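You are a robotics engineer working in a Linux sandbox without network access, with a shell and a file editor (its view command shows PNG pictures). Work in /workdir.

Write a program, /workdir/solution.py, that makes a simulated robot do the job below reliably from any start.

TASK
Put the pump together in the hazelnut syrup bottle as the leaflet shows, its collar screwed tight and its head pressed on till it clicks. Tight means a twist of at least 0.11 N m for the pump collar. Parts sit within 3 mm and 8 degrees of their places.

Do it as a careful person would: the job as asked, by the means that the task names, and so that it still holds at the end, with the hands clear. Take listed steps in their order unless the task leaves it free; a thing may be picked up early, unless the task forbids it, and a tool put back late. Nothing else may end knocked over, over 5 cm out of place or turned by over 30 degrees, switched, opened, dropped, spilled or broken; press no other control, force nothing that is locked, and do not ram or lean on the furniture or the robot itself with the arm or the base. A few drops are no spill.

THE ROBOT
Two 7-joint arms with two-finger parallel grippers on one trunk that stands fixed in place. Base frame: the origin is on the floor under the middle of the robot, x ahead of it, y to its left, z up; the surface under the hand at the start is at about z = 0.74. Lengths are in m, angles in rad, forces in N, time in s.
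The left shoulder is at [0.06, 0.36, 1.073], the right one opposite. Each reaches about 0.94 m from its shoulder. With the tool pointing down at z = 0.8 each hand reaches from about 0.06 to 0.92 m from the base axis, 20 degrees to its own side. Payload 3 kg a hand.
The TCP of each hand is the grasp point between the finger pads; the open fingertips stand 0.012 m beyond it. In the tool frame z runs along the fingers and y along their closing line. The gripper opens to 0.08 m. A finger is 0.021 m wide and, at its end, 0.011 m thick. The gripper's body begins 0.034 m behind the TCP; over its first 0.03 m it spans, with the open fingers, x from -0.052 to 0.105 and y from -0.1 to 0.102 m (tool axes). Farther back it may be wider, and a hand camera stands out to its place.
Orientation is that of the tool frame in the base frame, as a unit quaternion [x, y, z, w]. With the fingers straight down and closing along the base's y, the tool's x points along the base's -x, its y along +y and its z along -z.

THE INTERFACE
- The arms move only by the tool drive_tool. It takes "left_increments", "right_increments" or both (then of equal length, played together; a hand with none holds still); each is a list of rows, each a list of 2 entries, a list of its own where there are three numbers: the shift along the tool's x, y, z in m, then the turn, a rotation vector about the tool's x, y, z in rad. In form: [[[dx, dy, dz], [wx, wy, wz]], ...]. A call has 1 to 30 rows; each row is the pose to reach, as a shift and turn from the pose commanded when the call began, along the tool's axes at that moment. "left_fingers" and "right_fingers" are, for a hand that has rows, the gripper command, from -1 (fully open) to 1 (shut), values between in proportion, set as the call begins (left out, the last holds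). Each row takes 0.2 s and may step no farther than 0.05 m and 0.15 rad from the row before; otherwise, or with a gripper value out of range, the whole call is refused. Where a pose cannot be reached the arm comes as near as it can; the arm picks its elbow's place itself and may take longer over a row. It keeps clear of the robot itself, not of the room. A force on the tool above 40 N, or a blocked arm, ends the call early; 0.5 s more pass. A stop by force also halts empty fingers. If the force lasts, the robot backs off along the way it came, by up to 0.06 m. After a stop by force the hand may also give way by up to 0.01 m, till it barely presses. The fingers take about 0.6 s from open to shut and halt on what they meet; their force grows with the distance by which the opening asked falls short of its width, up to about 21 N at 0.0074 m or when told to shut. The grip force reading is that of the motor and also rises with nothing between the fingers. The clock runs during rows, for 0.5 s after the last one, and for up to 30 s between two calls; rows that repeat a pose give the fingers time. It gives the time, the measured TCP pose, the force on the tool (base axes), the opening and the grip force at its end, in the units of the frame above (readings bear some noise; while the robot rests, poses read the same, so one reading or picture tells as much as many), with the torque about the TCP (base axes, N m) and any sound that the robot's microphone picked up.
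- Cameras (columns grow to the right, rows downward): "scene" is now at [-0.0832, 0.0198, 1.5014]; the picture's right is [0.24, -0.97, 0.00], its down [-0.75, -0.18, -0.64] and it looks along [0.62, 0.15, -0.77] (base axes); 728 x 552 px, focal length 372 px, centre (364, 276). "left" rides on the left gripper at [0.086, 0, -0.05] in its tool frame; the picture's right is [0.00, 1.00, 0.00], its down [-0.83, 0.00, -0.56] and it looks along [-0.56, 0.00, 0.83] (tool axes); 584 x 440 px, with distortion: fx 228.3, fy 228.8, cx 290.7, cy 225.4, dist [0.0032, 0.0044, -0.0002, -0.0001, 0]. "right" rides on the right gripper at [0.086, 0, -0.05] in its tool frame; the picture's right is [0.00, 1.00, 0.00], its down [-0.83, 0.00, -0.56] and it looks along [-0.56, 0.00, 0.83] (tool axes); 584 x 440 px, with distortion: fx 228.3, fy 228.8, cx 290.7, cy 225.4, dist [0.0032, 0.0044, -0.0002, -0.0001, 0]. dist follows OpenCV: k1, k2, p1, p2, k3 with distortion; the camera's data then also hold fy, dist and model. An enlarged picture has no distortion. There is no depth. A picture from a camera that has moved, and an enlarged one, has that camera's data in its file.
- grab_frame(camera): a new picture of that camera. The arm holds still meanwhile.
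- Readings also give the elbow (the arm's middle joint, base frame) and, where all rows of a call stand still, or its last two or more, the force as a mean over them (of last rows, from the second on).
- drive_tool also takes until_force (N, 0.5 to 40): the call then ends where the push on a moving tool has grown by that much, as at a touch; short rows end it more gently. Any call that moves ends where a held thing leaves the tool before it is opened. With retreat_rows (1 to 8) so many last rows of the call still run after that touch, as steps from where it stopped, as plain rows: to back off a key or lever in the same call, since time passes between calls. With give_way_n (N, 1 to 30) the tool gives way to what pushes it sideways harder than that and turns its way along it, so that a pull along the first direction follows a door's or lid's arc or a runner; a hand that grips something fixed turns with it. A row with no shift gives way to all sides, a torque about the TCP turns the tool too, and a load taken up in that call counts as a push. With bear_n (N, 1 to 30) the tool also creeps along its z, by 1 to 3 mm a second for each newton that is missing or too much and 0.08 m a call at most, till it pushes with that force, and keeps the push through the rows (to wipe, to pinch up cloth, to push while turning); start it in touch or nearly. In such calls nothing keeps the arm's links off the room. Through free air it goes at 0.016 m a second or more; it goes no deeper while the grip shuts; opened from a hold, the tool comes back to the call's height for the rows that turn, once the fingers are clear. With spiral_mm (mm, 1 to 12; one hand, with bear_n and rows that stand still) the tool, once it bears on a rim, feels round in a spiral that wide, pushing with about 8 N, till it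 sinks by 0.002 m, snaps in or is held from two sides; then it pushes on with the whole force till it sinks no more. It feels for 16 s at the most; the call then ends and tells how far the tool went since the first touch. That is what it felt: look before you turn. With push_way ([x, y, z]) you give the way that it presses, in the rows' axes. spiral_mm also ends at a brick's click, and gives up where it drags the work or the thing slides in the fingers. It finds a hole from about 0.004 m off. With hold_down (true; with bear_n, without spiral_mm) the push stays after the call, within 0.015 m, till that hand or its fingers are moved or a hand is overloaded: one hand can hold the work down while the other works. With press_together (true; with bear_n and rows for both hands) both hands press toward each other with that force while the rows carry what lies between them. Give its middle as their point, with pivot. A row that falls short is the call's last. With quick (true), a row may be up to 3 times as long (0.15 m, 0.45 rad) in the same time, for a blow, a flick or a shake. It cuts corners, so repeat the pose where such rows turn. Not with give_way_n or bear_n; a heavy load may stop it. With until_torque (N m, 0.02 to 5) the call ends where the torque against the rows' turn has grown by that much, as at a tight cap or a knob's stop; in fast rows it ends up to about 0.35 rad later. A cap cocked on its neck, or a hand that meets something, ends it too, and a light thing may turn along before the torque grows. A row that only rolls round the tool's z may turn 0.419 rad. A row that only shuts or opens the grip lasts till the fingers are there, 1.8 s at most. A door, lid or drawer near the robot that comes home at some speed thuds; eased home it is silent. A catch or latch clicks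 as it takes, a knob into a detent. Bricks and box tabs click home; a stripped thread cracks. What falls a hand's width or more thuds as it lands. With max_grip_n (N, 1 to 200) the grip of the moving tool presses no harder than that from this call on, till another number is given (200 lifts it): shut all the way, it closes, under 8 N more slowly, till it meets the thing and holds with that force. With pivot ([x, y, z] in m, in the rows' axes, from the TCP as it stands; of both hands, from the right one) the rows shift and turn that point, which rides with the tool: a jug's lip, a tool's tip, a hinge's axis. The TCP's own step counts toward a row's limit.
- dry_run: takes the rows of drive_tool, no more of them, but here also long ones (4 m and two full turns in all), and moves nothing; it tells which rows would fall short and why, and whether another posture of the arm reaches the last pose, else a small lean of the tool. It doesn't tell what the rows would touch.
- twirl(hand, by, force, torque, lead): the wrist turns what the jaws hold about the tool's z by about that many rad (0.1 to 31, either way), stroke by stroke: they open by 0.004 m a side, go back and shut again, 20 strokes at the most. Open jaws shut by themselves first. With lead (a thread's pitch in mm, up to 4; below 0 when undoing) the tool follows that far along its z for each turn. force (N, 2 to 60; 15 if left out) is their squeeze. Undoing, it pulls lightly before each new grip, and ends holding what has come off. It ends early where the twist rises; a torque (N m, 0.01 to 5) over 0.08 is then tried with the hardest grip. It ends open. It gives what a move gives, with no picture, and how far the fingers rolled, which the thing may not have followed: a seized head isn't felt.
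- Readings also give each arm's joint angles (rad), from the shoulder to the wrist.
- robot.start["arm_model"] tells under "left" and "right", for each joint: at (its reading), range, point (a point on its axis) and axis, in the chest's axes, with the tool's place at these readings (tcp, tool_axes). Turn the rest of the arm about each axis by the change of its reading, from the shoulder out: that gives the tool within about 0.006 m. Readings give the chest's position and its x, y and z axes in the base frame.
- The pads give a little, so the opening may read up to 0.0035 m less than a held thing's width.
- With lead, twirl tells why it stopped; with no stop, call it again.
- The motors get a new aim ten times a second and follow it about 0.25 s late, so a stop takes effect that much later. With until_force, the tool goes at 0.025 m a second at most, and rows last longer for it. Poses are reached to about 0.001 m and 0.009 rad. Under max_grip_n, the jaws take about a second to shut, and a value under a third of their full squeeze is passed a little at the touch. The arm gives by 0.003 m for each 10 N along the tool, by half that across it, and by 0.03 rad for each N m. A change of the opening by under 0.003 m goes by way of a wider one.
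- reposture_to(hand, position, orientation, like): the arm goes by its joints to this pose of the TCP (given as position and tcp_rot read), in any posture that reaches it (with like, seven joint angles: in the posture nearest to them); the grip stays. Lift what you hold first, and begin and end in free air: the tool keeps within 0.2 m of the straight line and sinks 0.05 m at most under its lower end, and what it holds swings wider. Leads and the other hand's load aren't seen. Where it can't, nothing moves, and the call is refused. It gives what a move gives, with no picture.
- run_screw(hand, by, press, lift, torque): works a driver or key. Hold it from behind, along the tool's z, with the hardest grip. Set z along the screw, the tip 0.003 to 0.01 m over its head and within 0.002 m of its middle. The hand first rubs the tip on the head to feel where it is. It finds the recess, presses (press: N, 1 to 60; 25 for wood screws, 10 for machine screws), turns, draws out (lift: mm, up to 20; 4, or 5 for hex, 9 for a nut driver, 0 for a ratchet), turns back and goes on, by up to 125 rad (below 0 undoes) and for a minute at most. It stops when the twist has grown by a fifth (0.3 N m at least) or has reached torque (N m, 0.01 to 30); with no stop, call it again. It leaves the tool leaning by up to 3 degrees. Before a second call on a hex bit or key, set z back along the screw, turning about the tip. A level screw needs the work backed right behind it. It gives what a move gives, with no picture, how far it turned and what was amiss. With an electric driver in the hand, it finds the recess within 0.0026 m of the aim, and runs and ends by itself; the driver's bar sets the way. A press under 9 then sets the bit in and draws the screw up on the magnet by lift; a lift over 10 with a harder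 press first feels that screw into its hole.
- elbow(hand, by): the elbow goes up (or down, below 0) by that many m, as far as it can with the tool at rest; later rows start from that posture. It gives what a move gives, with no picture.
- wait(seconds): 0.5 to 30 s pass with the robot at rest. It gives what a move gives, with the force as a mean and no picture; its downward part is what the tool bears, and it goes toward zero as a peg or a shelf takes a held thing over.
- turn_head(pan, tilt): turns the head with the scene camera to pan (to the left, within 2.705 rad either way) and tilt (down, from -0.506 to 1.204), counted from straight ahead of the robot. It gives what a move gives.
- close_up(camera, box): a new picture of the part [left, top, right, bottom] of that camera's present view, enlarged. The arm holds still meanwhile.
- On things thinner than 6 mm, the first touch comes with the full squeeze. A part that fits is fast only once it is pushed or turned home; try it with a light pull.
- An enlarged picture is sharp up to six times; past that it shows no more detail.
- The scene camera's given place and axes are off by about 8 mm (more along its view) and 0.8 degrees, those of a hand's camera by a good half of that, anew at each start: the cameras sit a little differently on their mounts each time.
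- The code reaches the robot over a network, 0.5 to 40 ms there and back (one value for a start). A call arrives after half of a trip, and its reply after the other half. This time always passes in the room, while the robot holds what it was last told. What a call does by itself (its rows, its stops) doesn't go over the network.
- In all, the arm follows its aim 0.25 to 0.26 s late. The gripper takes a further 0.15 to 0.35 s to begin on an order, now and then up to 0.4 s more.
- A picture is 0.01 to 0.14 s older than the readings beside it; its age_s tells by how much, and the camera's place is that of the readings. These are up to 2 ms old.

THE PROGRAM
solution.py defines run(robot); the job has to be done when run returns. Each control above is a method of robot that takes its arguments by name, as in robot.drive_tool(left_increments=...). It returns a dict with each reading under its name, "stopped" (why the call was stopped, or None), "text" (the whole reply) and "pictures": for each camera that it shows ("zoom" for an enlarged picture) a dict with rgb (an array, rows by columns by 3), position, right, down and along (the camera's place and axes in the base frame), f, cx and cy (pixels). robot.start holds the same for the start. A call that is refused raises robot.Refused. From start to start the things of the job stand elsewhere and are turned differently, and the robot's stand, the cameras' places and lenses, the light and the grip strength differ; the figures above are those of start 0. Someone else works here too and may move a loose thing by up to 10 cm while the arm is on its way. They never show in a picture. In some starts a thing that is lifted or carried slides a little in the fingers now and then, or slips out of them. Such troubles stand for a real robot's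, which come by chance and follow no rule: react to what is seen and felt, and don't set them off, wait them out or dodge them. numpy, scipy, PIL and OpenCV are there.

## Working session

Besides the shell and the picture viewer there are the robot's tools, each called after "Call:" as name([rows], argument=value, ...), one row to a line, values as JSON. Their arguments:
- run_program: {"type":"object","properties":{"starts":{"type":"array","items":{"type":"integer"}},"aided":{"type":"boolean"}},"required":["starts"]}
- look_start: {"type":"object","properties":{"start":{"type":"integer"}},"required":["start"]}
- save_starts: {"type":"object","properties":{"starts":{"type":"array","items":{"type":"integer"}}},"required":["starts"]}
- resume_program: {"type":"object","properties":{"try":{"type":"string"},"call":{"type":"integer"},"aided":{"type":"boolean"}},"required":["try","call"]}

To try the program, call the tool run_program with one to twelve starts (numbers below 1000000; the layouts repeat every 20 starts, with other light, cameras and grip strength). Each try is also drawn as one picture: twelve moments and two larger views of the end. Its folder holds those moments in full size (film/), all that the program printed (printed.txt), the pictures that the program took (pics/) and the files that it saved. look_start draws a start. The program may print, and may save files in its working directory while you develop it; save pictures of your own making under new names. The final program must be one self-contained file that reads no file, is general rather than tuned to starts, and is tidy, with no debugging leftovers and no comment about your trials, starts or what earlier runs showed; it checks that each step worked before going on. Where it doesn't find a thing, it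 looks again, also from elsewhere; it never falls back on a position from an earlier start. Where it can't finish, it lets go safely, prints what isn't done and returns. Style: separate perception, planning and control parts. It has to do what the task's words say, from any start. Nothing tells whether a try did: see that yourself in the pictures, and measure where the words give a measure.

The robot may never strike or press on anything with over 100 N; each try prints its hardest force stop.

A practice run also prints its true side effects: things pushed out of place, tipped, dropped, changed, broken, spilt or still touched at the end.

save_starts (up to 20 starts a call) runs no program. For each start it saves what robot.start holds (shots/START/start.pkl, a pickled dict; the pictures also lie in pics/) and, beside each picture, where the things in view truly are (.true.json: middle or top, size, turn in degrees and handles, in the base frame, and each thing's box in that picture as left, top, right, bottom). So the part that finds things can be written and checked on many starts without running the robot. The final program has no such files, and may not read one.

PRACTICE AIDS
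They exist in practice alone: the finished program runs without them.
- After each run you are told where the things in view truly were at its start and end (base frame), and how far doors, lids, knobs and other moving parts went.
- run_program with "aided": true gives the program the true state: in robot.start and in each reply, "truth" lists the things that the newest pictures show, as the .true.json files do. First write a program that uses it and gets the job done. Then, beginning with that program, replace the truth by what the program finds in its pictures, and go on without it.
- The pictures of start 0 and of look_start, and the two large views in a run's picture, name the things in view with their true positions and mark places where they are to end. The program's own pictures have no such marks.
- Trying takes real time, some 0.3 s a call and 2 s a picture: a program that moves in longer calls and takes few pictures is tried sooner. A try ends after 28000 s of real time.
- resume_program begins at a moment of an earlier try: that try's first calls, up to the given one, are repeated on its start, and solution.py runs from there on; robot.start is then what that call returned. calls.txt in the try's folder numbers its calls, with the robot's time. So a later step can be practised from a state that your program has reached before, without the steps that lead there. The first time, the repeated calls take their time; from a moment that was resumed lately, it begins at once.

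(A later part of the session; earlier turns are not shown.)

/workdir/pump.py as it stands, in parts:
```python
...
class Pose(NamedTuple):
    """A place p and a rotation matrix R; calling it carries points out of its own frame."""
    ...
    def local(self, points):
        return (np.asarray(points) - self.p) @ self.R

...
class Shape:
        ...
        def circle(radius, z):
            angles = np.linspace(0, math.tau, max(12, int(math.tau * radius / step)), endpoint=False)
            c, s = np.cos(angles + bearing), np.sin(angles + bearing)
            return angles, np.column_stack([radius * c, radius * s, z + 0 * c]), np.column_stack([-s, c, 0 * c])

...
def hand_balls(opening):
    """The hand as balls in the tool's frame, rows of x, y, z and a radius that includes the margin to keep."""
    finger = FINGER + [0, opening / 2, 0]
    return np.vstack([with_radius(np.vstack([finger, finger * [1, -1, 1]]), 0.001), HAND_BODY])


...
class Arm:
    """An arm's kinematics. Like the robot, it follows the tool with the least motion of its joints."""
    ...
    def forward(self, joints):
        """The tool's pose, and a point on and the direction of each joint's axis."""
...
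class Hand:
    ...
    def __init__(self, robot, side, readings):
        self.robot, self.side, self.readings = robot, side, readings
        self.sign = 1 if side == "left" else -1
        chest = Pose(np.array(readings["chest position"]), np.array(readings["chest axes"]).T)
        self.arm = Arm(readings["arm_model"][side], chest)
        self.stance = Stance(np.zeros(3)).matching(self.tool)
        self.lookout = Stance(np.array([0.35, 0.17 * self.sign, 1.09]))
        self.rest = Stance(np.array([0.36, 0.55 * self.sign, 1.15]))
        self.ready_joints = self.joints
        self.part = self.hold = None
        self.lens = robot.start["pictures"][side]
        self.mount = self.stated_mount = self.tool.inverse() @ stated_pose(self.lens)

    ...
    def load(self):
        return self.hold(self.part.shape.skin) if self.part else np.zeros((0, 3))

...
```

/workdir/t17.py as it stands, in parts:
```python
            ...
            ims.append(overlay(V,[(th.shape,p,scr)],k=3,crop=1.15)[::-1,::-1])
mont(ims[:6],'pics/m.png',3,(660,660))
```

```bash
cd /workdir && cat src/25_find.py src/50_scene.py
```

```text
# ======================================================================================
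# Perception: finding things on the table
# ======================================================================================

CELL = 0.005
CELLS_X, CELLS_Y = np.arange(0.15, 1.05, CELL), np.arange(-0.5, 0.5, CELL)
WORK_AREA = np.array([[0.22, -0.42], [0.88, 0.42]])


def table_colour(view):
    """The logarithm of the table's colour in this picture."""
    if view.whole is not None:
        pixels = lattice(*(np.arange(8, size - 8, 12) for size in view.size))
        there = sample(view.whole.smooth, view.whole.project(view.at_height(pixels, TABLE)))
        return table_colour(view.whole) + np.median(np.log((sample(view.smooth, pixels) + 4) / (there + 4)), 0)
    spots = lattice(np.arange(0.38, 0.72, 0.01), np.arange(-0.28, 0.38, 0.01), TABLE)
    spots = spots[view.sees(spots)]
    samples = sample(view.smooth, view.project(spots)) if len(spots) > 30 else view.smooth[::8, ::8].reshape(-1, 3)
    samples = np.log(samples + 4)
    colour = np.median(samples, 0)
    for _ in range(4):
        weights = np.exp(-((samples - colour) ** 2).sum(1) / 0.25 ** 2) + 1e-9
        colour = weights @ samples / weights.sum()
    return colour


def tones(view):
    """How much each pixel looks like each kind of thing, judged against the table."""
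    colour = (np.log(view.smooth + 4) - table_colour(view)).astype(np.float32)
    bright, warm = colour.mean(2), colour[..., 0] - colour[..., 2]
    patch = 0.003 * view.scale(view.at_height(view.size / 2, TABLE))
    dx, dy = (cv2.Sobel(bright, -1, *order) / 8 for order in ((1, 0), (0, 1)))
    xx, yy, xy = (blur(a * b, patch) for a, b in ((dx, dx), (dy, dy), (dx, dy)))
    crossing = np.sqrt(np.maximum((xx + yy) / 2 - np.hypot((xx - yy) / 2, xy), 0))
    busy = blur(ramp(np.hypot(dx, dy), 0.015, 0.05), patch)
    return {"pale": ramp(bright, 0.15, 0.35) * ramp(-warm, -0.3, -0.2),
            "amber": ramp(warm, 0.22, 0.38) * ramp(-bright, -0.2, 0),
            "ivory": ramp(warm, 0.07, 0.14) * ramp(-warm, -0.32, -0.24) * ramp(bright, -0.3, -0.1),
            "blue": ramp(-warm, 0.25, 0.55),
            "dark": ramp(-bright, 0.25, 0.55) * ramp(-np.abs(warm), -0.25, -0.12),
            "wiry": busy * ramp(crossing, 0.006, 0.025) * ramp(-blur(bright, patch), -0.35, -0.15)}


def fine_detail(view, size):
    """Which pixels lie on lines about so many pixels wide."""
    grey = np.log(view.rgb.mean(2) + 25)
    return ramp(np.abs(blur(grey, size / 3) - blur(grey, size)), 0.04, 0.08)


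def pattern(thing):
    """Points of the thing that should show its tone, and points round it that should not."""
    if thing is LEAFLET:
        inner = lattice([0.01, 0.03, 0.06], np.linspace(-0.2, 0.2, 11), 0)
        inner[:, 2] = inner[:, 0] * math.tan(60 * DEG)
        return inner, np.vstack([lattice(-0.012, np.linspace(-0.2, 0.2, 11), 0),
                                 lattice([0.0, 0.01, 0.02], [-0.22, 0.22], 0)])
    if thing is STAND:
        along = np.linspace(-0.02, 0.176, 9)
        return (lattice(along, [-0.029, 0.029], STAND_HEIGHT),
                np.vstack([lattice(along, [-0.046, 0.046], STAND_HEIGHT),
                           lattice([-0.037, 0.193], span(0.03, 0.015), STAND_HEIGHT)]))
    angles = np.arange(12) * math.tau / 12
    ring = np.column_stack([np.cos(angles), np.sin(angles), 0 * angles])
    if thing is BOTTLE:
        return np.vstack([0.018 * ring[::3] + z * UP for z in (0.01, 0.05, 0.095, 0.115)]), 0.05 * ring
    inner, outer = (0.004, 0.024) if thing is SPRING else (0.007, 0.032)
    return inner * ring[::2] + 0.014 * UP, outer * ring + 0.014 * UP


def sweep(layers, inner, outer, yaws, outer_weight):
    """Scores each table cell for the pattern; layers are (view, tone, mask). Gives the best score and its yaw."""
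    planes = {}
    for z in np.unique(np.r_[inner[:, 2], outer[:, 2]]):
        points, plane = lattice(CELLS_X, CELLS_Y, TABLE + z), 0
        for view, tone, mask in layers:
            pixels = view.project(points)
            seen = view.sees(points) * sample(mask, pixels)
            plane = plane + np.column_stack([sample(tone, pixels) * seen, seen])
        planes[z] = np.pad(plane.reshape(len(CELLS_X), len(CELLS_Y), 2), ((50, 50), (50, 50), (0, 0))).astype(np.float32)

    def mean(points):
        total = sum(planes[z][i:i + len(CELLS_X), j:j + len(CELLS_Y)]
                    for (i, j), z in zip(np.rint(points[:, :2] / CELL).astype(int) + 50, points[:, 2]))
        return total[..., 0] / np.maximum(total[..., 1], 0.6 * len(points))

    scores = np.array([mean(inner @ about_z(yaw).T) - outer_weight * mean(outer @ about_z(yaw).T) for yaw in yaws])
    return scores.max(0), np.asarray(yaws)[scores.argmax(0)]


def clear_of(view, known):
    """A mask of the pixels that none of the known things, given with their poses, covers."""
    mask = np.ones(view.rgb.shape[:2], np.float32)
    for thing, pose in known.items():
        points = thing.shape.skin
        if thing is STAND:
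            continue
        if thing is BARREL:
            points = points[points[:, 2] > 0.08]
        pixels = np.clip(view.project(pose(points)), -5000, 5000).astype(np.int32)
        hull = cv2.convexHull(pixels)
        cv2.fillConvexPoly(mask, hull, 0)
        cv2.polylines(mask, [hull], True, 0, max(1, round(0.008 * view.scale(pose.p))))
    return mask


def seeds(thing, views, known, count):
    """The likeliest places of the thing in the views, best first, as (score, pose on the table)."""
    layers = [(view, view.tones[thing.tone], clear_of(view, known)) for view in views]
    yaws = {LEAFLET: span(30 * DEG, 2 * DEG), STAND: span(90 * DEG, 3 * DEG) - math.pi / 2}.get(thing, [0.0])
    small = isinstance(thing, Part)
    score, yaw = sweep(layers, *pattern(thing), yaws, 1.5 if small else 1.0)
    places = lattice(CELLS_X, CELLS_Y, TABLE).reshape(*score.shape, 3)
    if thing is LEAFLET:
        score[np.abs(places[..., 1]) > 0.35] = -1
    else:
        score[((places[..., :2] < WORK_AREA[0]) | (places[..., :2] > WORK_AREA[1])).any(-1)] = -1
    found = []
    while len(found) < count and score.max() > 0.02:
        cell = np.unravel_index(score.argmax(), score.shape)
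        found.append((float(score[cell]), Pose(places[cell], about_z(yaw[cell]))))
        score[np.linalg.norm(places - places[cell], axis=-1) < 0.028] = -1
    return found


def resting(thing, rotation, place, level):
    """The thing's pose at that rotation with its middle over the place and its lowest point on the level."""
    middle, lowest = rotation @ thing.shape.middle, (thing.shape.skin @ rotation[2]).min()
    return Pose(np.array([place[0] - middle[0], place[1] - middle[1], level - lowest]), rotation)


def stand_gap(stand, point):
    """How far the point lies outside the stand's plate; below zero inside."""
    low, high = STAND.shape.wire[:, :2].min(0), STAND.shape.wire[:, :2].max(0)
    local = stand.local(point)[:2]
    return float(np.maximum(low - local, local - high).max())


def on_ray(view, thing, rotation, point, level):
    """The thing resting on the level, its middle on the line of sight to the point."""
    height = resting(thing, rotation, point, level)(thing.shape.middle)[2]
    return resting(thing, rotation, view.at_height(view.project(point), height), level)


def supported(view, thing, pose, known):
    """The poses that look like this one in the view and rest on the table or on the stand's plate."""
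    for level, side in ((TABLE, 1), (TABLE + STAND_HEIGHT, -1)):
        candidate = on_ray(view, thing, pose.R, pose(thing.shape.middle), level)
        gap = stand_gap(known[STAND], candidate(thing.shape.middle)) if STAND in known else 1.0
        if side * gap > -0.003:
            yield candidate


def screens_of(known, thing):
    return [(other.shape, pose) for other, pose in known.items() if other is not thing and other is not LEAFLET]


def is_lying(pose):
    return abs(pose.axis[2]) < 0.7


def spun(thing, pose):
    """The pose, and for the spring also its other turns about its own axis, which are hard to tell apart."""
    return [pose @ Pose(np.zeros(3), about_z(k * math.tau / 6)) for k in range(6 if thing is SPRING else 1)]


def track(view, thing, pose, screens, reach, slack=leeway(2, 0.2, 0.5, 5), rises=0):
    """Fits the thing to the view, within the reach of where it is expected to rest and at one of the rises."""
    step = max(0.4 * MM, reach / 8)
    yaws = span(9 * DEG, 3 * DEG) if thing is HEAD or is_lying(pose) else span(4 * DEG, DEG) if thing is STAND else 0
    changes = lattice(span(reach, step), span(reach, step), rises, 0, 0, yaws)
    starts = scan(view, thing.shape, spun(thing, pose), changes, 0.8 * step, 2, screens=screens)
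    reaches = (max(1.2, 1.5 * step / MM), 0.8, 0.5, 0.4)
    return max((fit([view], thing.shape, start, slack, reaches, screens) for _, start in starts),
               key=lambda match: match.support, default=Match(pose, 0.0, 0.0))


def credit(view, thing, match):
    """How well the match explains the picture, by its outline and its tone."""
    core = match.pose(thing.shape.core)
    tone = sample(view.tones[thing.tone], view.project(core))[view.sees(core)]
    return match.support * math.sqrt(tone.mean() if len(tone) else 0)


def identify(views, thing, point, known):
    """The best pose of the thing at rest near the point as the first view sees it, and its credit in all views."""
    view, screens, verdicts = views[0], screens_of(known, thing), [(0.0, None)]
    shifts = lattice(span(0.02, 2 * MM), span(0.02, 2 * MM), 0, 0, 0, 0)
    for tilt in thing.tilts:
        count = 24 if thing is HEAD or tilt % 180 else 1
        rotations = [about_z(k * math.tau / count) @ turn([tilt * DEG, 0, 0]) for k in range(count)]
        starts = [on_ray(view, thing, rotation, point, TABLE) for rotation in rotations]
        for _, rough in scan(view, thing.shape, starts, shifts, 1.3 * MM, 2, view.tones[thing.tone], screens):
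            for start in supported(view, thing, rough, known):
                first = track(view, thing, start, screens, 3 * MM)
                if credit(view, thing, first) < 0.5 * max(verdict[0] for verdict in verdicts):
                    continue
                matches = [first] + [track(other, thing, first.pose, screens, 4 * MM) for other in views[1:]]
                shown = np.array([match.visible for match in matches]) ** 2
                credits = [credit(each, thing, match) for each, match in zip(views, matches)]
                best = matches[np.argmax(credits * shown)]
                verdicts.append((float(shown @ credits / max(shown.sum(), 0.5)), best.pose))
    return max(verdicts, key=lambda verdict: verdict[0])


def find_hold(view, part, hold):
    """Fits the part in the fingers, near the hold that is expected; the view's frame must be the tool's."""
    changes = lattice(span(9 * MM, MM), 0, span(14 * MM, MM), 0, span(15 * DEG, 3 * DEG), 0)
    if abs(hold.axis[0]) > 0.7:
        changes = changes[:, [2, 1, 0, 3, 4, 5]]
    spins = span(20 * DEG, 5 * DEG) if part is HEAD else [0]
    starts = [start @ Pose(np.zeros(3), about_z(spin)) for start in spun(part, hold) for spin in spins]
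    slack = np.array([1.5 * MM, 0.5 * MM, 1.5 * MM, 0.7 * DEG, 3 * DEG, 0.7 * DEG])
    slack[3:] += 8 * DEG * np.abs(hold.axis) * [1, 0, 1]
    starts = [hold] + [start for _, start in scan(view, part.shape, starts, changes, 0.7 * MM, 2)]
    matches = [fit([view], part.shape, start, slack, (1.2, 0.8, 0.5, 0.4)) for start in starts]
    return max(matches, key=lambda match: match.support - 10 * length(match.pose.p - hold.p))


def label_heading(view, bottle):
    """The heading of the label's middle, from an upright edge between pale paper and glass; None if none shows."""
    angles = np.arange(360) * DEG
    outward = np.column_stack([np.cos(angles), np.sin(angles), 0 * angles])
    points = bottle.p + LABEL_RADIUS * outward[:, None] + np.linspace(*LABEL_HEIGHTS, 25)[:, None] * UP
    bright = np.log(sample(view.smooth, view.project(points))[..., 1] + 4)
    facing = (unit((view.camera.p - points[:, 0]) * [1, 1, 0]) * outward).sum(1)
    usable = (facing > 0.45) & view.sees(points).all(1)
    steps = sum(np.roll(bright, -k, 0) - np.roll(bright, k, 0) for k in (1, 3, 5)) / 3
    strength, middle = max((contrast.max(), contrast.argmax() * DEG + side * LABEL_HALF_ANGLE) for side in (1, -1)
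                           for contrast in [np.percentile(side * steps, 25, axis=1) * usable])
    return wrap(middle) if strength > 0.22 else None

# ======================================================================================
# The scene: what is known of the things, kept up to date through the hands' cameras
# ======================================================================================

SURE = {BOTTLE: 0.45, BARREL: 0.4, SPRING: 0.38, PLUNGER: 0.7, COLLAR: 0.5, HEAD: 0.5}
SEARCH_ORDER = (LEAFLET, STAND, BOTTLE, BARREL, HEAD, COLLAR, PLUNGER, SPRING)


class Scene:
    """The poses of the things that stand about, and of the parts that are in the bottle."""

    def __init__(self):
        self.poses = {}
        self.fitted = []

    def room(self, wary=True):
        return Room(self.poses, wary)

    def screens(self, thing, hand=None):
        held = [(hand.part.shape, hand.tool @ hand.hold)] if hand and hand.part else []
        hollow = [BOTTLE, *self.fitted] if thing in self.fitted else []
        inside = hollow[hollow.index(thing) + 1:] if thing is BARREL and hollow else []
        return screens_of({other: pose for other, pose in self.poses.items() if other is not SPRING or other not in inside},
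                          thing) + held

    def put_bottle(self, pose):
        """Notes the bottle's pose; what is in it goes along."""
        shift = (pose.p - self.poses.get(BOTTLE, pose).p) * [1, 1, 0]
        self.poses[BOTTLE] = Pose(np.r_[pose.p[:2], TABLE])
        for part in self.fitted:
            self.poses[part] = Pose(self.poses[part].p + shift, self.poses[part].R)

    def seat_of(self, part):
        return self.poses[BOTTLE].p + part.seat * UP

    @property
    def tip(self):
        """The thing whose top the next part goes onto or into."""
        return PLUNGER if PLUNGER in self.fitted else BARREL if BARREL in self.fitted else BOTTLE

    @property
    def mouth(self):
        return self.poses[self.tip].on_axis(self.tip.shape.height)

    def survey(self, hands, things):
        """Checks or finds the things from where the hands are; gives those that were not found."""
        wholes, missing = [hand.whole_view() for hand in hands], []
        for thing in (thing for thing in SEARCH_ORDER if thing in things):
            if thing in self.poses and self._still_there(hands, thing):
                continue
            known = {other: pose for other, pose in self.poses.items()
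                     if other is not thing and (thing is not BOTTLE or other not in self.fitted)}
            pose = self._spot(hands, wholes, thing, known)
            if pose is None:
                missing.append(thing)
                if thing is not BOTTLE:
                    self.poses.pop(thing, None)
            elif thing is BOTTLE:
                self.put_bottle(pose)
            else:
                self.poses[thing] = pose
        return missing

    def _still_there(self, hands, thing):
        if thing is LEAFLET:
            return True
        pose = self.poses[thing]
        for hand in hands:
            view = hand.close_view(pose(thing.shape.skin), 0.02)
            match = track(view, thing, pose, self.screens(thing, hand), 4 * MM)
            if match.visible > 0.5 and match.support > (0.45 if thing is SPRING else 0.55):
                return length(match.pose.p - pose.p) < 0.005
        return False

    def _spot(self, hands, wholes, thing, known):
        if thing in (LEAFLET, STAND):
            score, pose = max(seeds(thing, wholes, known, 1), default=(0, None), key=lambda seed: seed[0])
            if score < 0.55:
                return None
            if thing is LEAFLET:
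                return Pose(pose((0.01, 0, 0)), pose.R)
            matches = [track(hand.close_view(pose(thing.shape.skin), 0.02), thing, pose, [], 8 * MM) for hand in hands]
            return max(matches, key=lambda match: match.support * match.visible).pose
        best = (0.0, None)
        for first, view, point in self._leads(hands, wholes, thing, known):
            size = thing.shape.height / 2 + 0.05
            others = [hand.close_view([point], size, whole) for hand, whole in zip(hands, wholes) if hand is not first]
            best = max(best, identify([view] + others, thing, point, known), key=lambda verdict: verdict[0])
            if best[0] > SURE[thing]:
                break
        return best[1] if best[0] > 0.65 * SURE[thing] else None

    @staticmethod
    def _leads(hands, wholes, thing, known):
        """Yields places worth a close look, each with the hand that saw it and that hand's enlarged picture."""
        size = thing.shape.height / 2 + 0.05
        if thing is BOTTLE or thing is BARREL and STAND in known:
            feet = ([pose.p for _, pose in seeds(thing, wholes, known, 2)] if thing is BOTTLE
                    else [known[STAND].p + STAND_HEIGHT * UP])
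            for foot, (hand, whole) in itertools.product(feet, zip(hands, wholes)):
                yield hand, hand.close_view([foot + thing.shape.height / 2 * UP], size, whole), foot + thing.shape.middle
        if thing is BOTTLE:
            return
        leads = [(score, pose.p + 0.014 * UP, hand, whole) for hand, whole in zip(hands, wholes)
                 for score, pose in seeds(thing, [whole], known, 8 if thing is SPRING else 3) if score > 0.25]
        examined = []
        for _, point, hand, whole in sorted(leads, key=lambda lead: -lead[0]):
            if any(other is hand and view.contains(view.project(point + lattice([-0.02, 0.02], [-0.02, 0.02], 0))).all()
                   for other, view in examined):
                continue
            view = hand.close_view([point], size, whole)
            examined.append((hand, view))
            for score, pose in seeds(thing, [view], known, 2 if thing is SPRING else 1):
                if score > (0.5 if thing is SPRING else 0.3):
                    yield hand, view, pose.p + 0.014 * UP

    def check_bottle_roughly(self, hand):
        """Makes sure that the bottle shows nowhere but where it is known to be."""
        known = {thing: self.poses[thing] for thing in (LEAFLET, BOTTLE)}
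        for score, pose in seeds(BOTTLE, [hand.whole_view()], known, 2):
            if score > 0.6 and 0.03 < length(pose.p - self.poses[BOTTLE].p) < 0.12:
                raise Setback("the bottle has been moved")

    def check_stand(self, hand):
        pose = self.poses[STAND]
        match = track(hand.close_view(pose(STAND.shape.skin), 0.01), STAND, pose, self.screens(STAND, hand), 4 * MM)
        if match.visible > 0.4 and match.support > 0.6:
            self.poses[STAND] = match.pose

    def check_part(self, hand, part, reach):
        """Measures a loose part anew from close by."""
        pose = self.poses[part]
        view = hand.close_view(pose(part.shape.skin), reach + 0.008)
        slack = leeway(2, 0.2, 2 if part is BARREL else 0.5, 10)
        starts = [pose] + [other for other in supported(view, part, pose, self.poses) if abs(other.p[2] - pose.p[2]) > 0.006]
        matches = [track(view, part, start, self.screens(part), reach, slack) for start in starts]
        match = max(matches, key=lambda match: match.support + 0.03 * (match is matches[0]))
        if match.visible < 0.25:
            return pose
        if match.support < 0.3:
            raise Setback(f"the {part.name} is not where it was")
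        self.poses[part] = match.pose
        return match.pose

    def check_bottle(self, hand, reach=6 * MM):
        pose = self.poses[BOTTLE]
        view = hand.close_view(pose(BOTTLE.shape.skin), reach + 0.005)
        match = track(view, BOTTLE, pose, self.screens(BOTTLE, hand), reach, leeway(2, 0.1, 0.1, 5))
        if match.visible > 0.25:
            if match.support < 0.3:
                raise Setback("the bottle is not where it was")
            self.put_bottle(match.pose)
        return view

    def check_label(self, hand):
        """Measures the heading of the label's middle; None where no edge of it shows."""
        view = self.check_bottle(hand, 3 * MM)
        return label_heading(view, self.poses[BOTTLE])

    def check_mouth(self, hand):
        """Measures the bottle and then the top of what is in it."""
        self.check_bottle(hand)
        if self.tip is BOTTLE:
            return
        view = hand.close_view([self.mouth, self.mouth - (0.05 if COLLAR in self.fitted else 0.02) * UP], 0.018)
        for part in [COLLAR] * (COLLAR in self.fitted) + [self.tip]:
            slack = leeway(1.5, 0.2, 2 if part is PLUNGER else 0.5, 5)
            match = track(view, part, self.poses[part], self.screens(part, hand), 3 * MM, slack)
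            if match.visible > 0.5 and match.support < 0.3:
                raise Setback(f"the {part.name} does not show in the bottle")
            if match.visible > 0.2 and match.support > 0.35:
                self.poses[part] = match.pose

    def check_hold(self, hand):
        """Measures how the hand holds its part."""
        part = hand.part
        view = hand.close_view(hand.tool(hand.load), 0.014)
        view.tool, view.camera = Pose(np.zeros(3)), hand.mount
        match = find_hold(view, part, hand.hold)
        if match.support < 0.25:
            raise Setback(f"the {part.name} does not show in the fingers")
        hand.hold = match.pose

    def check_spring(self, hand):
        """Tells whether coils show in the barrel, which the camera has to look down into."""
        view = hand.close_view([self.mouth], 0.02)
        match = track(view, BARREL, self.poses[BARREL], self.screens(BARREL), 2 * MM)
        disc = lattice(span(6 * MM, 0.3 * MM), span(6 * MM, 0.3 * MM), BARREL.shape.height)
        pixels = view.project(match.pose(disc[np.hypot(disc[:, 0], disc[:, 1]) < 6 * MM]))
        share = sample(fine_detail(view, 0.5 * MM * view.scale(self.mouth)), pixels).mean()
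        print("   coils", share)
        return match.support > 0.3 and share > 0.12

    def check_seat(self, hand, part, rises, spouts=(0,)):
        """Measures a part in the bottle, at one of the rises over its seat; gives its pose, or None."""
        self.check_bottle(hand)
        seat = self.seat_of(part)
        poses = [Pose(seat, about_z(spout)) for spout in spouts]
        points = np.vstack([pose(part.shape.skin) + rise * UP for pose in poses for rise in (rises[0], rises[-1])])
        view, screens = hand.close_view(points[points[:, 2] > TABLE + 0.13], 0.012), self.screens(part)
        changes = lattice(span(3 * MM, MM), span(3 * MM, MM), rises, 0, 0, 0)
        matches = [track(view, part, start, screens, 1.6 * MM, leeway(0.7, 2, 3, 10), span(2 * MM, MM))
                   for _, start in scan(view, part.shape, poses, changes, 0.8 * MM, 3, screens=screens)]
        match = max(matches, key=lambda match: match.support, default=Match(poses[0], 0.0, 0.0))
        return match.pose if match.support > 0.42 else None
```

```bash
cd /workdir && cat dbg.py res.py summ.py ed.py build.sh t16.py; cat solution.py | tail -50
```

```text
# ---------------- development hooks (not part of the final program) ----------------
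import time as _time
np.set_printoptions(precision=2, suppress=True, linewidth=200)
_T = {}; _N = [0]; _t0 = _time.time(); _job = [None]
_NAMES = {BOTTLE: 'hazelnut syrup bottle', STAND: 'drying stand', BARREL: 'pump barrel', SPRING: 'pump spring', PLUNGER: 'pump plunger', COLLAR: 'pump collar', HEAD: 'pump head'}
class _Spy:
    def __init__(s, robot): s._r = robot; s.start = robot.start; s.Refused = robot.Refused; s.n = 0
    def __getattr__(s, k):
        f = getattr(s._r, k)
        def g(**a):
            r = f(**a); s.n += 1; s.t = r.get('time_s', getattr(s, 't', 0))
            for t in r.get('truth') or []: _T[t['name']] = dict(t, n=s.n)
            h = [l for l in r['text'].split('\n') if 'heard' in l]
            if k == 'reposture_to': print('      [%d] reposture' % s.n, r.get('left_joint angles'), r.get('right_joint angles'))
            if h: print('      [%d]' % s.n, h)
            if r.get('stopped'): print('      [%d] stopped:' % s.n, r['stopped'][:90])
            return r
        return g
def _err(thing, pose):
    t = _T.get(_NAMES.get(thing))
    if not t or t['n'] < _job[0].spy.n - 1: return 'at %s' % (pose.p * 1000).round(1)
    lo, hi = thing.shape.skin.min(0), thing.shape.skin.max(0)
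    c = pose((lo + hi) / 2)
    if thing is HEAD: c = pose((0.0195, 0, 0.0127))
    w = _job[0].worker; e = about_z(-w.stance.yaw) @ (c - t['centre']) * 1000
    extra = ' dyaw %.1f' % (wrap(heading(pose.R[:, 0]) - t['yaw'] * DEG + math.pi / 2) / DEG) if thing is HEAD else ''
    if thing is BOTTLE: extra = ' yaw %s collar %s' % (t['yaw'], [_T[k][f] for k in ('pump collar',) if k in _T for f in ('centre', 'yaw')] if COLLAR in _job[0].scene.fitted else '')
    return 'err %s tilt %.1f/%s true %s%s' % (e.round(1), pose.tilt / DEG, t['tilt'], t['centre'], extra)
def _save(view, items, tag):
    im = cv2.resize(view.rgb, None, fx=1.5, fy=1.5, interpolation=cv2.INTER_CUBIC)
    for shape, pose, screens in items:
        for u, v in (view.project(outline(view, shape, pose, 0.8 * MM, screens)[0]) + 0.5) * 1.5 - 0.5:
            if abs(u) < 1e4 and abs(v) < 1e4: cv2.circle(im, (int(round(u)), int(round(v))), 1, (255, 255, 0), -1)
    cv2.imwrite('dbg_%04d_%s.jpg' % (_job[0].spy.n, tag), im[::-1, ::-1, ::-1], [1, 80])
_track, _find_hold, _identify = track, find_hold, identify
_quiet = [False]
import pickle as _pickle
def _keep(kind, view, *args):
    v = {k: getattr(view, k) for k in ('size', 'focal', 'centre', 'distortion', 'opening')}
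    v.update(rgb=cv2.imencode('.png', view.rgb)[1], tool=tuple(view.tool), camera=tuple(view.camera))
    with open('looks.pkl', 'ab') as f: _pickle.dump((kind, _job[0].spy.n, v, args, {k: t for k, t in _T.items() if t['n'] >= _job[0].spy.n - 1}), f)
_SHAPES = {t.shape: t.name for t in SEARCH_ORDER}
def track(view, thing, pose, screens, reach, *a, **k):
    m = _track(view, thing, pose, screens, reach, *a, **k)
    if not _quiet[0]:
        print('    [%d] track %s su %.2f vi %.2f moved %s %s' % (_job[0].spy.n, thing.name, m.support, m.visible, (m.pose.p - pose.p) * 1000, _err(thing, m.pose)))
        _save(view, [(thing.shape, m.pose, screens)], thing.name.split()[-1])
        _keep('track', view, thing.name, tuple(pose), [(_SHAPES[s], tuple(p)) for s, p in screens], reach, a, k)
    return m
def find_hold(view, part, hold):
    m = _find_hold(view, part, hold); hand = [h for h in _job[0].hands if h.part][0]
    print('    [%d] hold %s su %.2f vi %.2f moved %s pitch %.1f w %.1f %s' % (_job[0].spy.n, part.name, m.support, m.visible, (m.pose.p - hold.p) * 1000, wrap(upright_lean(m.pose) - upright_lean(hold)) / DEG, hand.width * 1000, _err(part, hand.tool @ m.pose)))
    _save(view, [(part.shape, m.pose, [])], 'hold'); _keep('hold', view, part.name, tuple(hold), tuple(hand.tool))
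    return m
def identify(views, thing, point, known):
    _quiet[0] = True; c, p = _identify(views, thing, point, known); _quiet[0] = False
    print('    [%d] identify %s near %s credit %.2f %s' % (_job[0].spy.n, thing.name, point[:2] * 1000, c, _err(thing, p) if p else ''))
    return c, p
def _wrap(name, show=None):
    f = getattr(Job, name)
    def g(self, *a):
        print('  [%d t=%.0f real=%.0f] %s %s' % (self.spy.n, getattr(self.spy, 't', 0), _time.time() - _t0, name, [getattr(x, 'name', getattr(x, 'side', '')) for x in a]))
        r = f(self, *a)
        if show: print('     ->', show(r))
        return r
    setattr(Job, name, g)
_wrap('choose_grasp', lambda r: '%s p %s yaw %.0f lean %.0f open %.0f' % (r[0].side, r[1].stance.p * 1000, r[1].stance.yaw / DEG, r[1].stance.lean / DEG, r[1].opening * 1000))
for _n in ('insert', 'hand_over', 'set_down', 'recover', 'confirm_seat', 'screw_down', 'find_label', 'adjust_head', 'finish'): _wrap(_n)
_THINGS = {t.name: t for t in SEARCH_ORDER}
_STATE = None
def _dump(job):
    T = lambda p: None if p is None else tuple(p)
    st = dict(poses={t.name: tuple(p) for t, p in job.scene.poses.items()}, fitted=[t.name for t in job.scene.fitted], worker=job.worker.side,
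              released=job.released and job.released.name, clicked=job.clicked, spout=job.spout, left=len(job.steps),
              start={k: v for k, v in job.spy.start.items() if k not in ('pictures', 'truth', 'text')},
              lens={h.side: dict(h.lens, rgb=h.lens['rgb'].shape) for h in job.hands},
              hands=[dict(stance=tuple(h.stance), mount=tuple(h.mount), stated_mount=tuple(h.stated_mount), ready_joints=h.ready_joints, part=h.part and h.part.name, hold=T(h.hold)) for h in job.hands],
              readings={k: v for k, v in job.hands[0].readings.items() if k not in ('pictures', 'truth')})
    with open('states.pkl', 'ab') as f: _pickle.dump((job.spy.n, st), f)
def _load(spy, n, st):
    P = lambda p: None if p is None else Pose(*p)
    spy.n = n; spy.start = dict(st['start'], pictures={k: dict(v, rgb=np.zeros(v['rgb'], np.uint8)) for k, v in st['lens'].items()})
    job = Job(spy); job.scene.poses = {_THINGS[k]: Pose(*p) for k, p in st['poses'].items()}; job.scene.fitted = [_THINGS[k] for k in st['fitted']]
    job.worker = job.hands[st['worker'] == 'right']; job.released = _THINGS.get(st['released']); job.clicked = st['clicked']; job.spout = st['spout']
    job.steps = job.steps[-st['left']:]; job.hands[0].readings.update(st['readings'])
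    for h, d in zip(job.hands, st['hands']):
        h.stance = Stance(*d['stance']); h.mount = P(d['mount']); h.stated_mount = P(d['stated_mount']); h.ready_joints = d['ready_joints']; h.part = _THINGS.get(d['part']); h.hold = P(d['hold'])
    return job
def _stateful(name):
    f = getattr(Job, name)
    def g(self, *a):
        _dump(self); print('  <state %d>' % self.spy.n); return f(self, *a)
    setattr(Job, name, g)
for _n in ('install', 'screw_down', 'line_up_head', 'recover'): _stateful(_n)
def run(robot):
    import traceback
    spy = _Spy(robot); job = _job[0] = _load(spy, *_STATE) if _STATE else Job(spy); job.spy = spy
    try:
        if _STATE and _RECOVER: job.recover()
        job.carry_out()
    except Exception:
        print(traceback.format_exc())
    job.finish()
    print('.' + ' ' * 2600 + '.')
import sys,pickle,base64,subprocess
run,n=sys.argv[1],int(sys.argv[2]); S=[]
with open('runs/%s/states.pkl'%run,'rb') as f:
    while True:
        try: S.append(pickle.load(f))
        except EOFError: break
st=[s for s in S if s[0]==n][0]
subprocess.run(['./build.sh','dbg'])
open('solution.py','a').write('\nimport base64\n_STATE=_pickle.loads(base64.b64decode(%r))\n_RECOVER=%r\n'%(base64.b64encode(pickle.dumps(st)),len(sys.argv)>3))
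import sys,glob,re
for d in sorted(glob.glob('runs/%s_*'%sys.argv[1])):
    L=open(d+'/printed.txt').read().split('\n'); print('==',d)
    for l in L:
        if re.search(r'Could not|While|Not done|put together|Traceback|Error|reposture|lined|hand_over|set_down|adjust_head|rim \[',l) or 'heard' in l and 'snap' not in l or 'stopped:' in l and not re.search('as was asked|amount asked',l): print('  ',l.strip()[:150])
        m=re.search(r'hold (\w+) su (\S+) vi \S+ moved \[(.*?)\] pitch (\S+)',l)
        if m and (max(abs(float(x)) for x in m.group(3).split())>2.5 or float(m.group(2))<0.5 or abs(float(m.group(4)))>4): print('  ',l.strip()[:150])
def sub(path, old, new, count=1):
    s=open('/workdir/src/'+path).read()
    assert s.count(old)>=1, 'missing in %s: %s'%(path,old[:60])
    assert count!=1 or s.count(old)==1, 'several in %s: %s'%(path,old[:60])
    open('/workdir/src/'+path,'w').write(s.replace(old,new))
def block(path, start, end, new):
    s=open('/workdir/src/'+path).read()
    i=s.index(start); j=s.index(end,i+len(start)) if end else len(s)
    open('/workdir/src/'+path,'w').write(s[:i]+new+s[j:])
#!/bin/bash
cd /workdir; cat src/*.py > pump.py
if [ "$1" = dbg ]; then cat pump.py dbg.py > solution.py; fi
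if [ "$1" = final ]; then cp pump.py solution.py; fi
from dev import *
class R:
    Refused=RuntimeError
for s in range(20+int(sys.argv[1]),40,2):
    d=load(s); T=d['truth']; r=R(); r.start=d['start']; job=Job(r); sc=job.scene; t0=time.time()
    V={side:view_of(d['wide'][side]['pictures'][side],M[s][side]) for side in('left','right')}
    p=seeds(LEAFLET,list(V.values()),{},1)[0][1]; sc.poses[LEAFLET]=Pose(p((0.01,0,0)),p.R)
    for th in SEARCH_ORDER[1:]:
        p=true_pose(th,T)
        if np.isnan(p.R).any():
            z=view_of(d['zoom']['left'][NAMES[th]],M[s]['left'],whole=V['left']); p=identify([z],th,p.p,sc.poses)[1]
        sc.poses[th]=p
    spout=heading(sc.poses[BOTTLE].R[:,0]); sc.put_bottle(sc.poses[BOTTLE])
    for h in job.hands:
        h.ready_joints=h.arm.follow(h.joints,[h.stance,h.stance.at([*h.stance.p[:2],1.09]),h.lookout],sc.room(),0.08)
    out=[]
    for part in PARTS:
        if part is HEAD: job.spout=spout
        try:
            h,g,room=job.choose_grasp(part); job.worker=h
            ok=job.plan_hand_over(h,part,g.hold) is not None if g.hold.axis[2]>0.7 else job.can_deliver(h,part,g.hold)
            out.append('%s %s y%4.0f l%3.0f o%2.0f c%2.0f%s'%(part.name[:3],h.side[0],g.stance.yaw/DEG,g.stance.lean/DEG,(g.opening-g.width)*1000,room.hand_clearance(g.stance,g.opening)*1000,'' if ok else ' RELAY'))
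        except Setback as e: out.append(str(e))
        sc.poses[part]=Pose(sc.seat_of(part)); sc.fitted.append(part)
    print(s,' | '.join(out),'%.0fs'%(time.time()-t0),flush=True)
            scene.poses[HEAD] = pose
            seat = np.r_[scene.poses[COLLAR].p[:2], pose.p[2]]
            aside, askew = length((pose(HEAD.shape.middle) - seat)[:2]), wrap(self.spout - heading(pose.R[:, 0]))
            print("   lined", aside / MM, askew / DEG, pose.tilt / DEG)
            if max(aside / PLACE_TOLERANCE, math.hypot(askew, pose.tilt) / ANGLE_TOLERANCE) < allowance:
                return
            self.adjust_head(hand, pose, seat, askew)
        raise Setback("the head does not stay in line")

    def adjust_head(self, hand, pose, seat, angle):
        """Grips the head on the pump, brings it over the seat and turns it counterclockwise by the angle."""
        first = hand.stance.yaw
        yaws = [yaw for yaw in heading(pose.R[:, 0]) + span(3 * math.pi, math.pi)
                if all(-hand.spare_turn(-1) < end - first < hand.spare_turn(1) for end in (yaw, yaw + angle))]
        if not yaws:
            raise Setback("the wrist cannot turn the head that far")
        grasp = grasp_at(HEAD, Pose(pose.p), min(yaws, key=lambda yaw: abs(yaw - first)), 0, 0.016)
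        hand.go(hand.stance._replace(yaw=grasp.stance.yaw))
        hand.go(grasp.stance.raised(HOVER), grasp.stance, step=GENTLE, until_force=4)
        if hand.grip(grasp.width):
            goal = Stance(grasp.stance.p + seat - pose.p, grasp.stance.yaw + angle)
            hand.move(goal, step=0.001, until_force=4)
        hand.let_go()
        self.back_off(hand)


def run(robot):
    job = Job(robot)
    try:
        job.carry_out()
    finally:
        job.finish()

def run(robot):
    import pickle
    job=Job(robot); L,R=job.hands; out=[]
    for h in job.hands: h.go(h.stance.at([*h.stance.p[:2],1.09]),h.lookout)
    for h in job.hands: h.calibrate()
    for a,b in ((L,R),(R,L)):
        s=a.sign
        b.go(Stance(np.array([0.45,-0.3*s,1.12]),0,0))
        a.go(Stance(np.array([0.45,0.2*s,1.12]),0,0))
        b.go(Stance(np.array([0.45,-0.15*s,1.12]),math.pi/2*s,56*DEG))
        a.go(Stance(np.array([0.45,0.12*s,0.97]),0,0))
        for yaw in (90,45,0,-45,-90,-135,-180):
            a.go(a.stance._replace(yaw=yaw*DEG*s)); v=b.whole_view(); sc=robot.grab_frame(camera='scene')['pictures']['scene']
            out.append((a.side,yaw,tuple(a.tool),a.joints,v.rgb,tuple(v.camera),v.focal,v.centre,sc))
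        a.go(a.stance._replace(yaw=0)); a.go(a.stance.raised(0.15)); a.go(Stance(np.array([0.45,0.3*s,1.12])))
        b.go(Stance(np.array([0.45,-0.2*s,1.12]),0,0))
    pickle.dump((out,{k:v for k,v in robot.start.items() if k!='pictures'}),open('hand.pkl','wb'))
```

```bash
cd /workdir && ./build.sh dbg && cat > t21.py <<'E'
import pickle,sys
from pump import *
out,start=pickle.load(open('runs/024_start43/hand.pkl','rb'))
chest=Pose(np.array(start["chest position"]), np.array(start["chest axes"]).T)
ims=[]
for side,yaw,tool,joints,rgb,cam,focal,centre,sc in out:
    if side!=sys.argv[1]: continue
    tool=Pose(*tool);cam=Pose(*cam); arm=Arm(start['arm_model'][side],chest)
    im=cv2.resize(rgb,None,fx=1.5,fy=1.5,interpolation=cv2.INTER_CUBIC)
    def pr(P):
        l=cam.local(P); return (centre+focal*l[...,:2]/l[...,2:])*1.5+0.25, focal[0]*1.5/l[...,2]
    if len(sys.argv)>2:
        B=hand_balls(0.08)
        px,s=pr(tool(B[:,:3]))
        for p,k,r in zip(px,s,B[:,3]):
            cv2.circle(im,tuple(np.rint(p).astype(int)),int(r*k) if r>0.01 else 1,(255,255,0),1)
        _,pts,ax=arm.forward(joints)
        for p,a in zip(pts[3:],ax[3:]):
            q,_=pr(np.array([p-0.05*a,p,p+0.05*a])); q=np.rint(q).astype(int)
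            cv2.line(im,tuple(q[0]),tuple(q[2]),(255,0,0),1); cv2.circle(im,tuple(q[1]),3,(255,0,0),-1)
    im=np.ascontiguousarray(im[::-1,::-1]); cv2.putText(im,'%s %d'%(side,yaw),(10,25),0,0.8,(255,0,255),2)
    ims.append(im)
ims=ims[:6]
m=np.vstack([np.hstack(ims[0:2]),np.hstack(ims[2:4]),np.hstack(ims[4:6])])
cv2.imwrite('pics/m.png',m[...,::-1])
E
python3 t21.py left 1; python3 - <<'E'
import pickle,numpy as np
np.set_printoptions(precision=3,suppress=True)
out,start=pickle.load(open('/workdir/runs/024_start43/hand.pkl','rb'))
for s in ('left','right'):
    for k,v in start['arm_model'][s].items(): print(s,k,np.array(v))
for o in out: print(o[0],o[1],o[3])
E
```

```text
left at [ 0.204  0.187  0.111  1.888 -0.024  1.068  0.325]
left range [[-2.862  2.862]
 [-1.728  1.728]
 [-2.862  2.862]
 [ 0.105  3.037]
 [-2.862  2.862]
 [-0.576  3.124]
 [-3.648  2.077]]
left point [[0.06  0.36  0.   ]
 [0.06  0.36  0.   ]
 [0.117 0.348 0.31 ]
 [0.194 0.323 0.295]
 [0.552 0.205 0.183]
 [0.552 0.205 0.183]
 [0.635 0.177 0.076]]
left axis [[ 0.     0.    -1.   ]
 [ 0.202  0.979  0.   ]
 [-0.182  0.037 -0.983]
 [ 0.308  0.951 -0.021]
 [-0.831  0.279  0.482]
 [ 0.319  0.948  0.   ]
 [ 0.     0.     1.   ]]
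left slides [False False False False False False False]
left tcp [ 0.635  0.177 -0.024]
left tool_axes [[-1.    -0.001  0.   ]
 [-0.001  1.     0.   ]
 [ 0.     0.    -1.   ]]
right at [-0.023 -0.061  0.001  2.086  0.     1.117 -0.023]
right range [[-2.862  2.862]
 [-1.728  1.728]
 [-2.862  2.862]
 [ 0.105  3.037]
 [-2.862  2.862]
 [-0.576  3.124]
 [-3.648  2.077]]
right point [[ 0.06  -0.36   0.   ]
 [ 0.06  -0.36   0.   ]
 [ 0.041 -0.36   0.315]
 [ 0.123 -0.361  0.32 ]
 [ 0.504 -0.37   0.226]
 [ 0.504 -0.37   0.226]
 [ 0.592 -0.372  0.119]]
right axis [[ 0.     0.     1.   ]
 [ 0.023  1.     0.   ]
 [-0.061  0.001  0.998]
 [ 0.022  1.    -0.   ]
 [ 0.898 -0.02  -0.439]
 [ 0.022  1.     0.   ]
 [-0.     0.    -1.   ]]
right slides [False False False False False False False]
right tcp [ 0.592 -0.372  0.019]
right tool_axes [[-1. -0.  0.]
 [-0.  1.  0.]
 [-0.  0. -1.]]
left 90 [ 0.182 -0.131  0.372  2.499  0.068  0.763  2.07 ]
left 45 [ 0.237 -0.127  0.314  2.498  0.065  0.763  1.283]
left 0 [ 0.286 -0.12   0.267  2.491  0.045  0.777  0.522]
left -45 [ 0.335 -0.119  0.216  2.489  0.04   0.777 -0.265]
left -90 [ 0.384 -0.12   0.173  2.494  0.016  0.768 -1.03 ]
left -135 [ 0.433 -0.124  0.122  2.501  0.007  0.761 -1.806]
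left -180 [ 0.483 -0.124  0.072  2.505  0.005  0.75  -2.588]
right 90 [ 0.099 -0.134  0.452  2.496  0.084  0.77   2.054]
right 45 [ 0.159 -0.127  0.393  2.496  0.073  0.766  1.279]
right 0 [ 0.215 -0.124  0.337  2.494  0.061  0.77   0.503]
right -45 [ 0.267 -0.122  0.283  2.492  0.051  0.773 -0.272]
right -90 [ 0.321 -0.122  0.23   2.498  0.037  0.763 -1.047]
right -135 [ 0.372 -0.12   0.182  2.498  0.019  0.763 -1.815]
right -180 [ 0.426 -0.126  0.124  2.503  0.026  0.754 -2.609]
```

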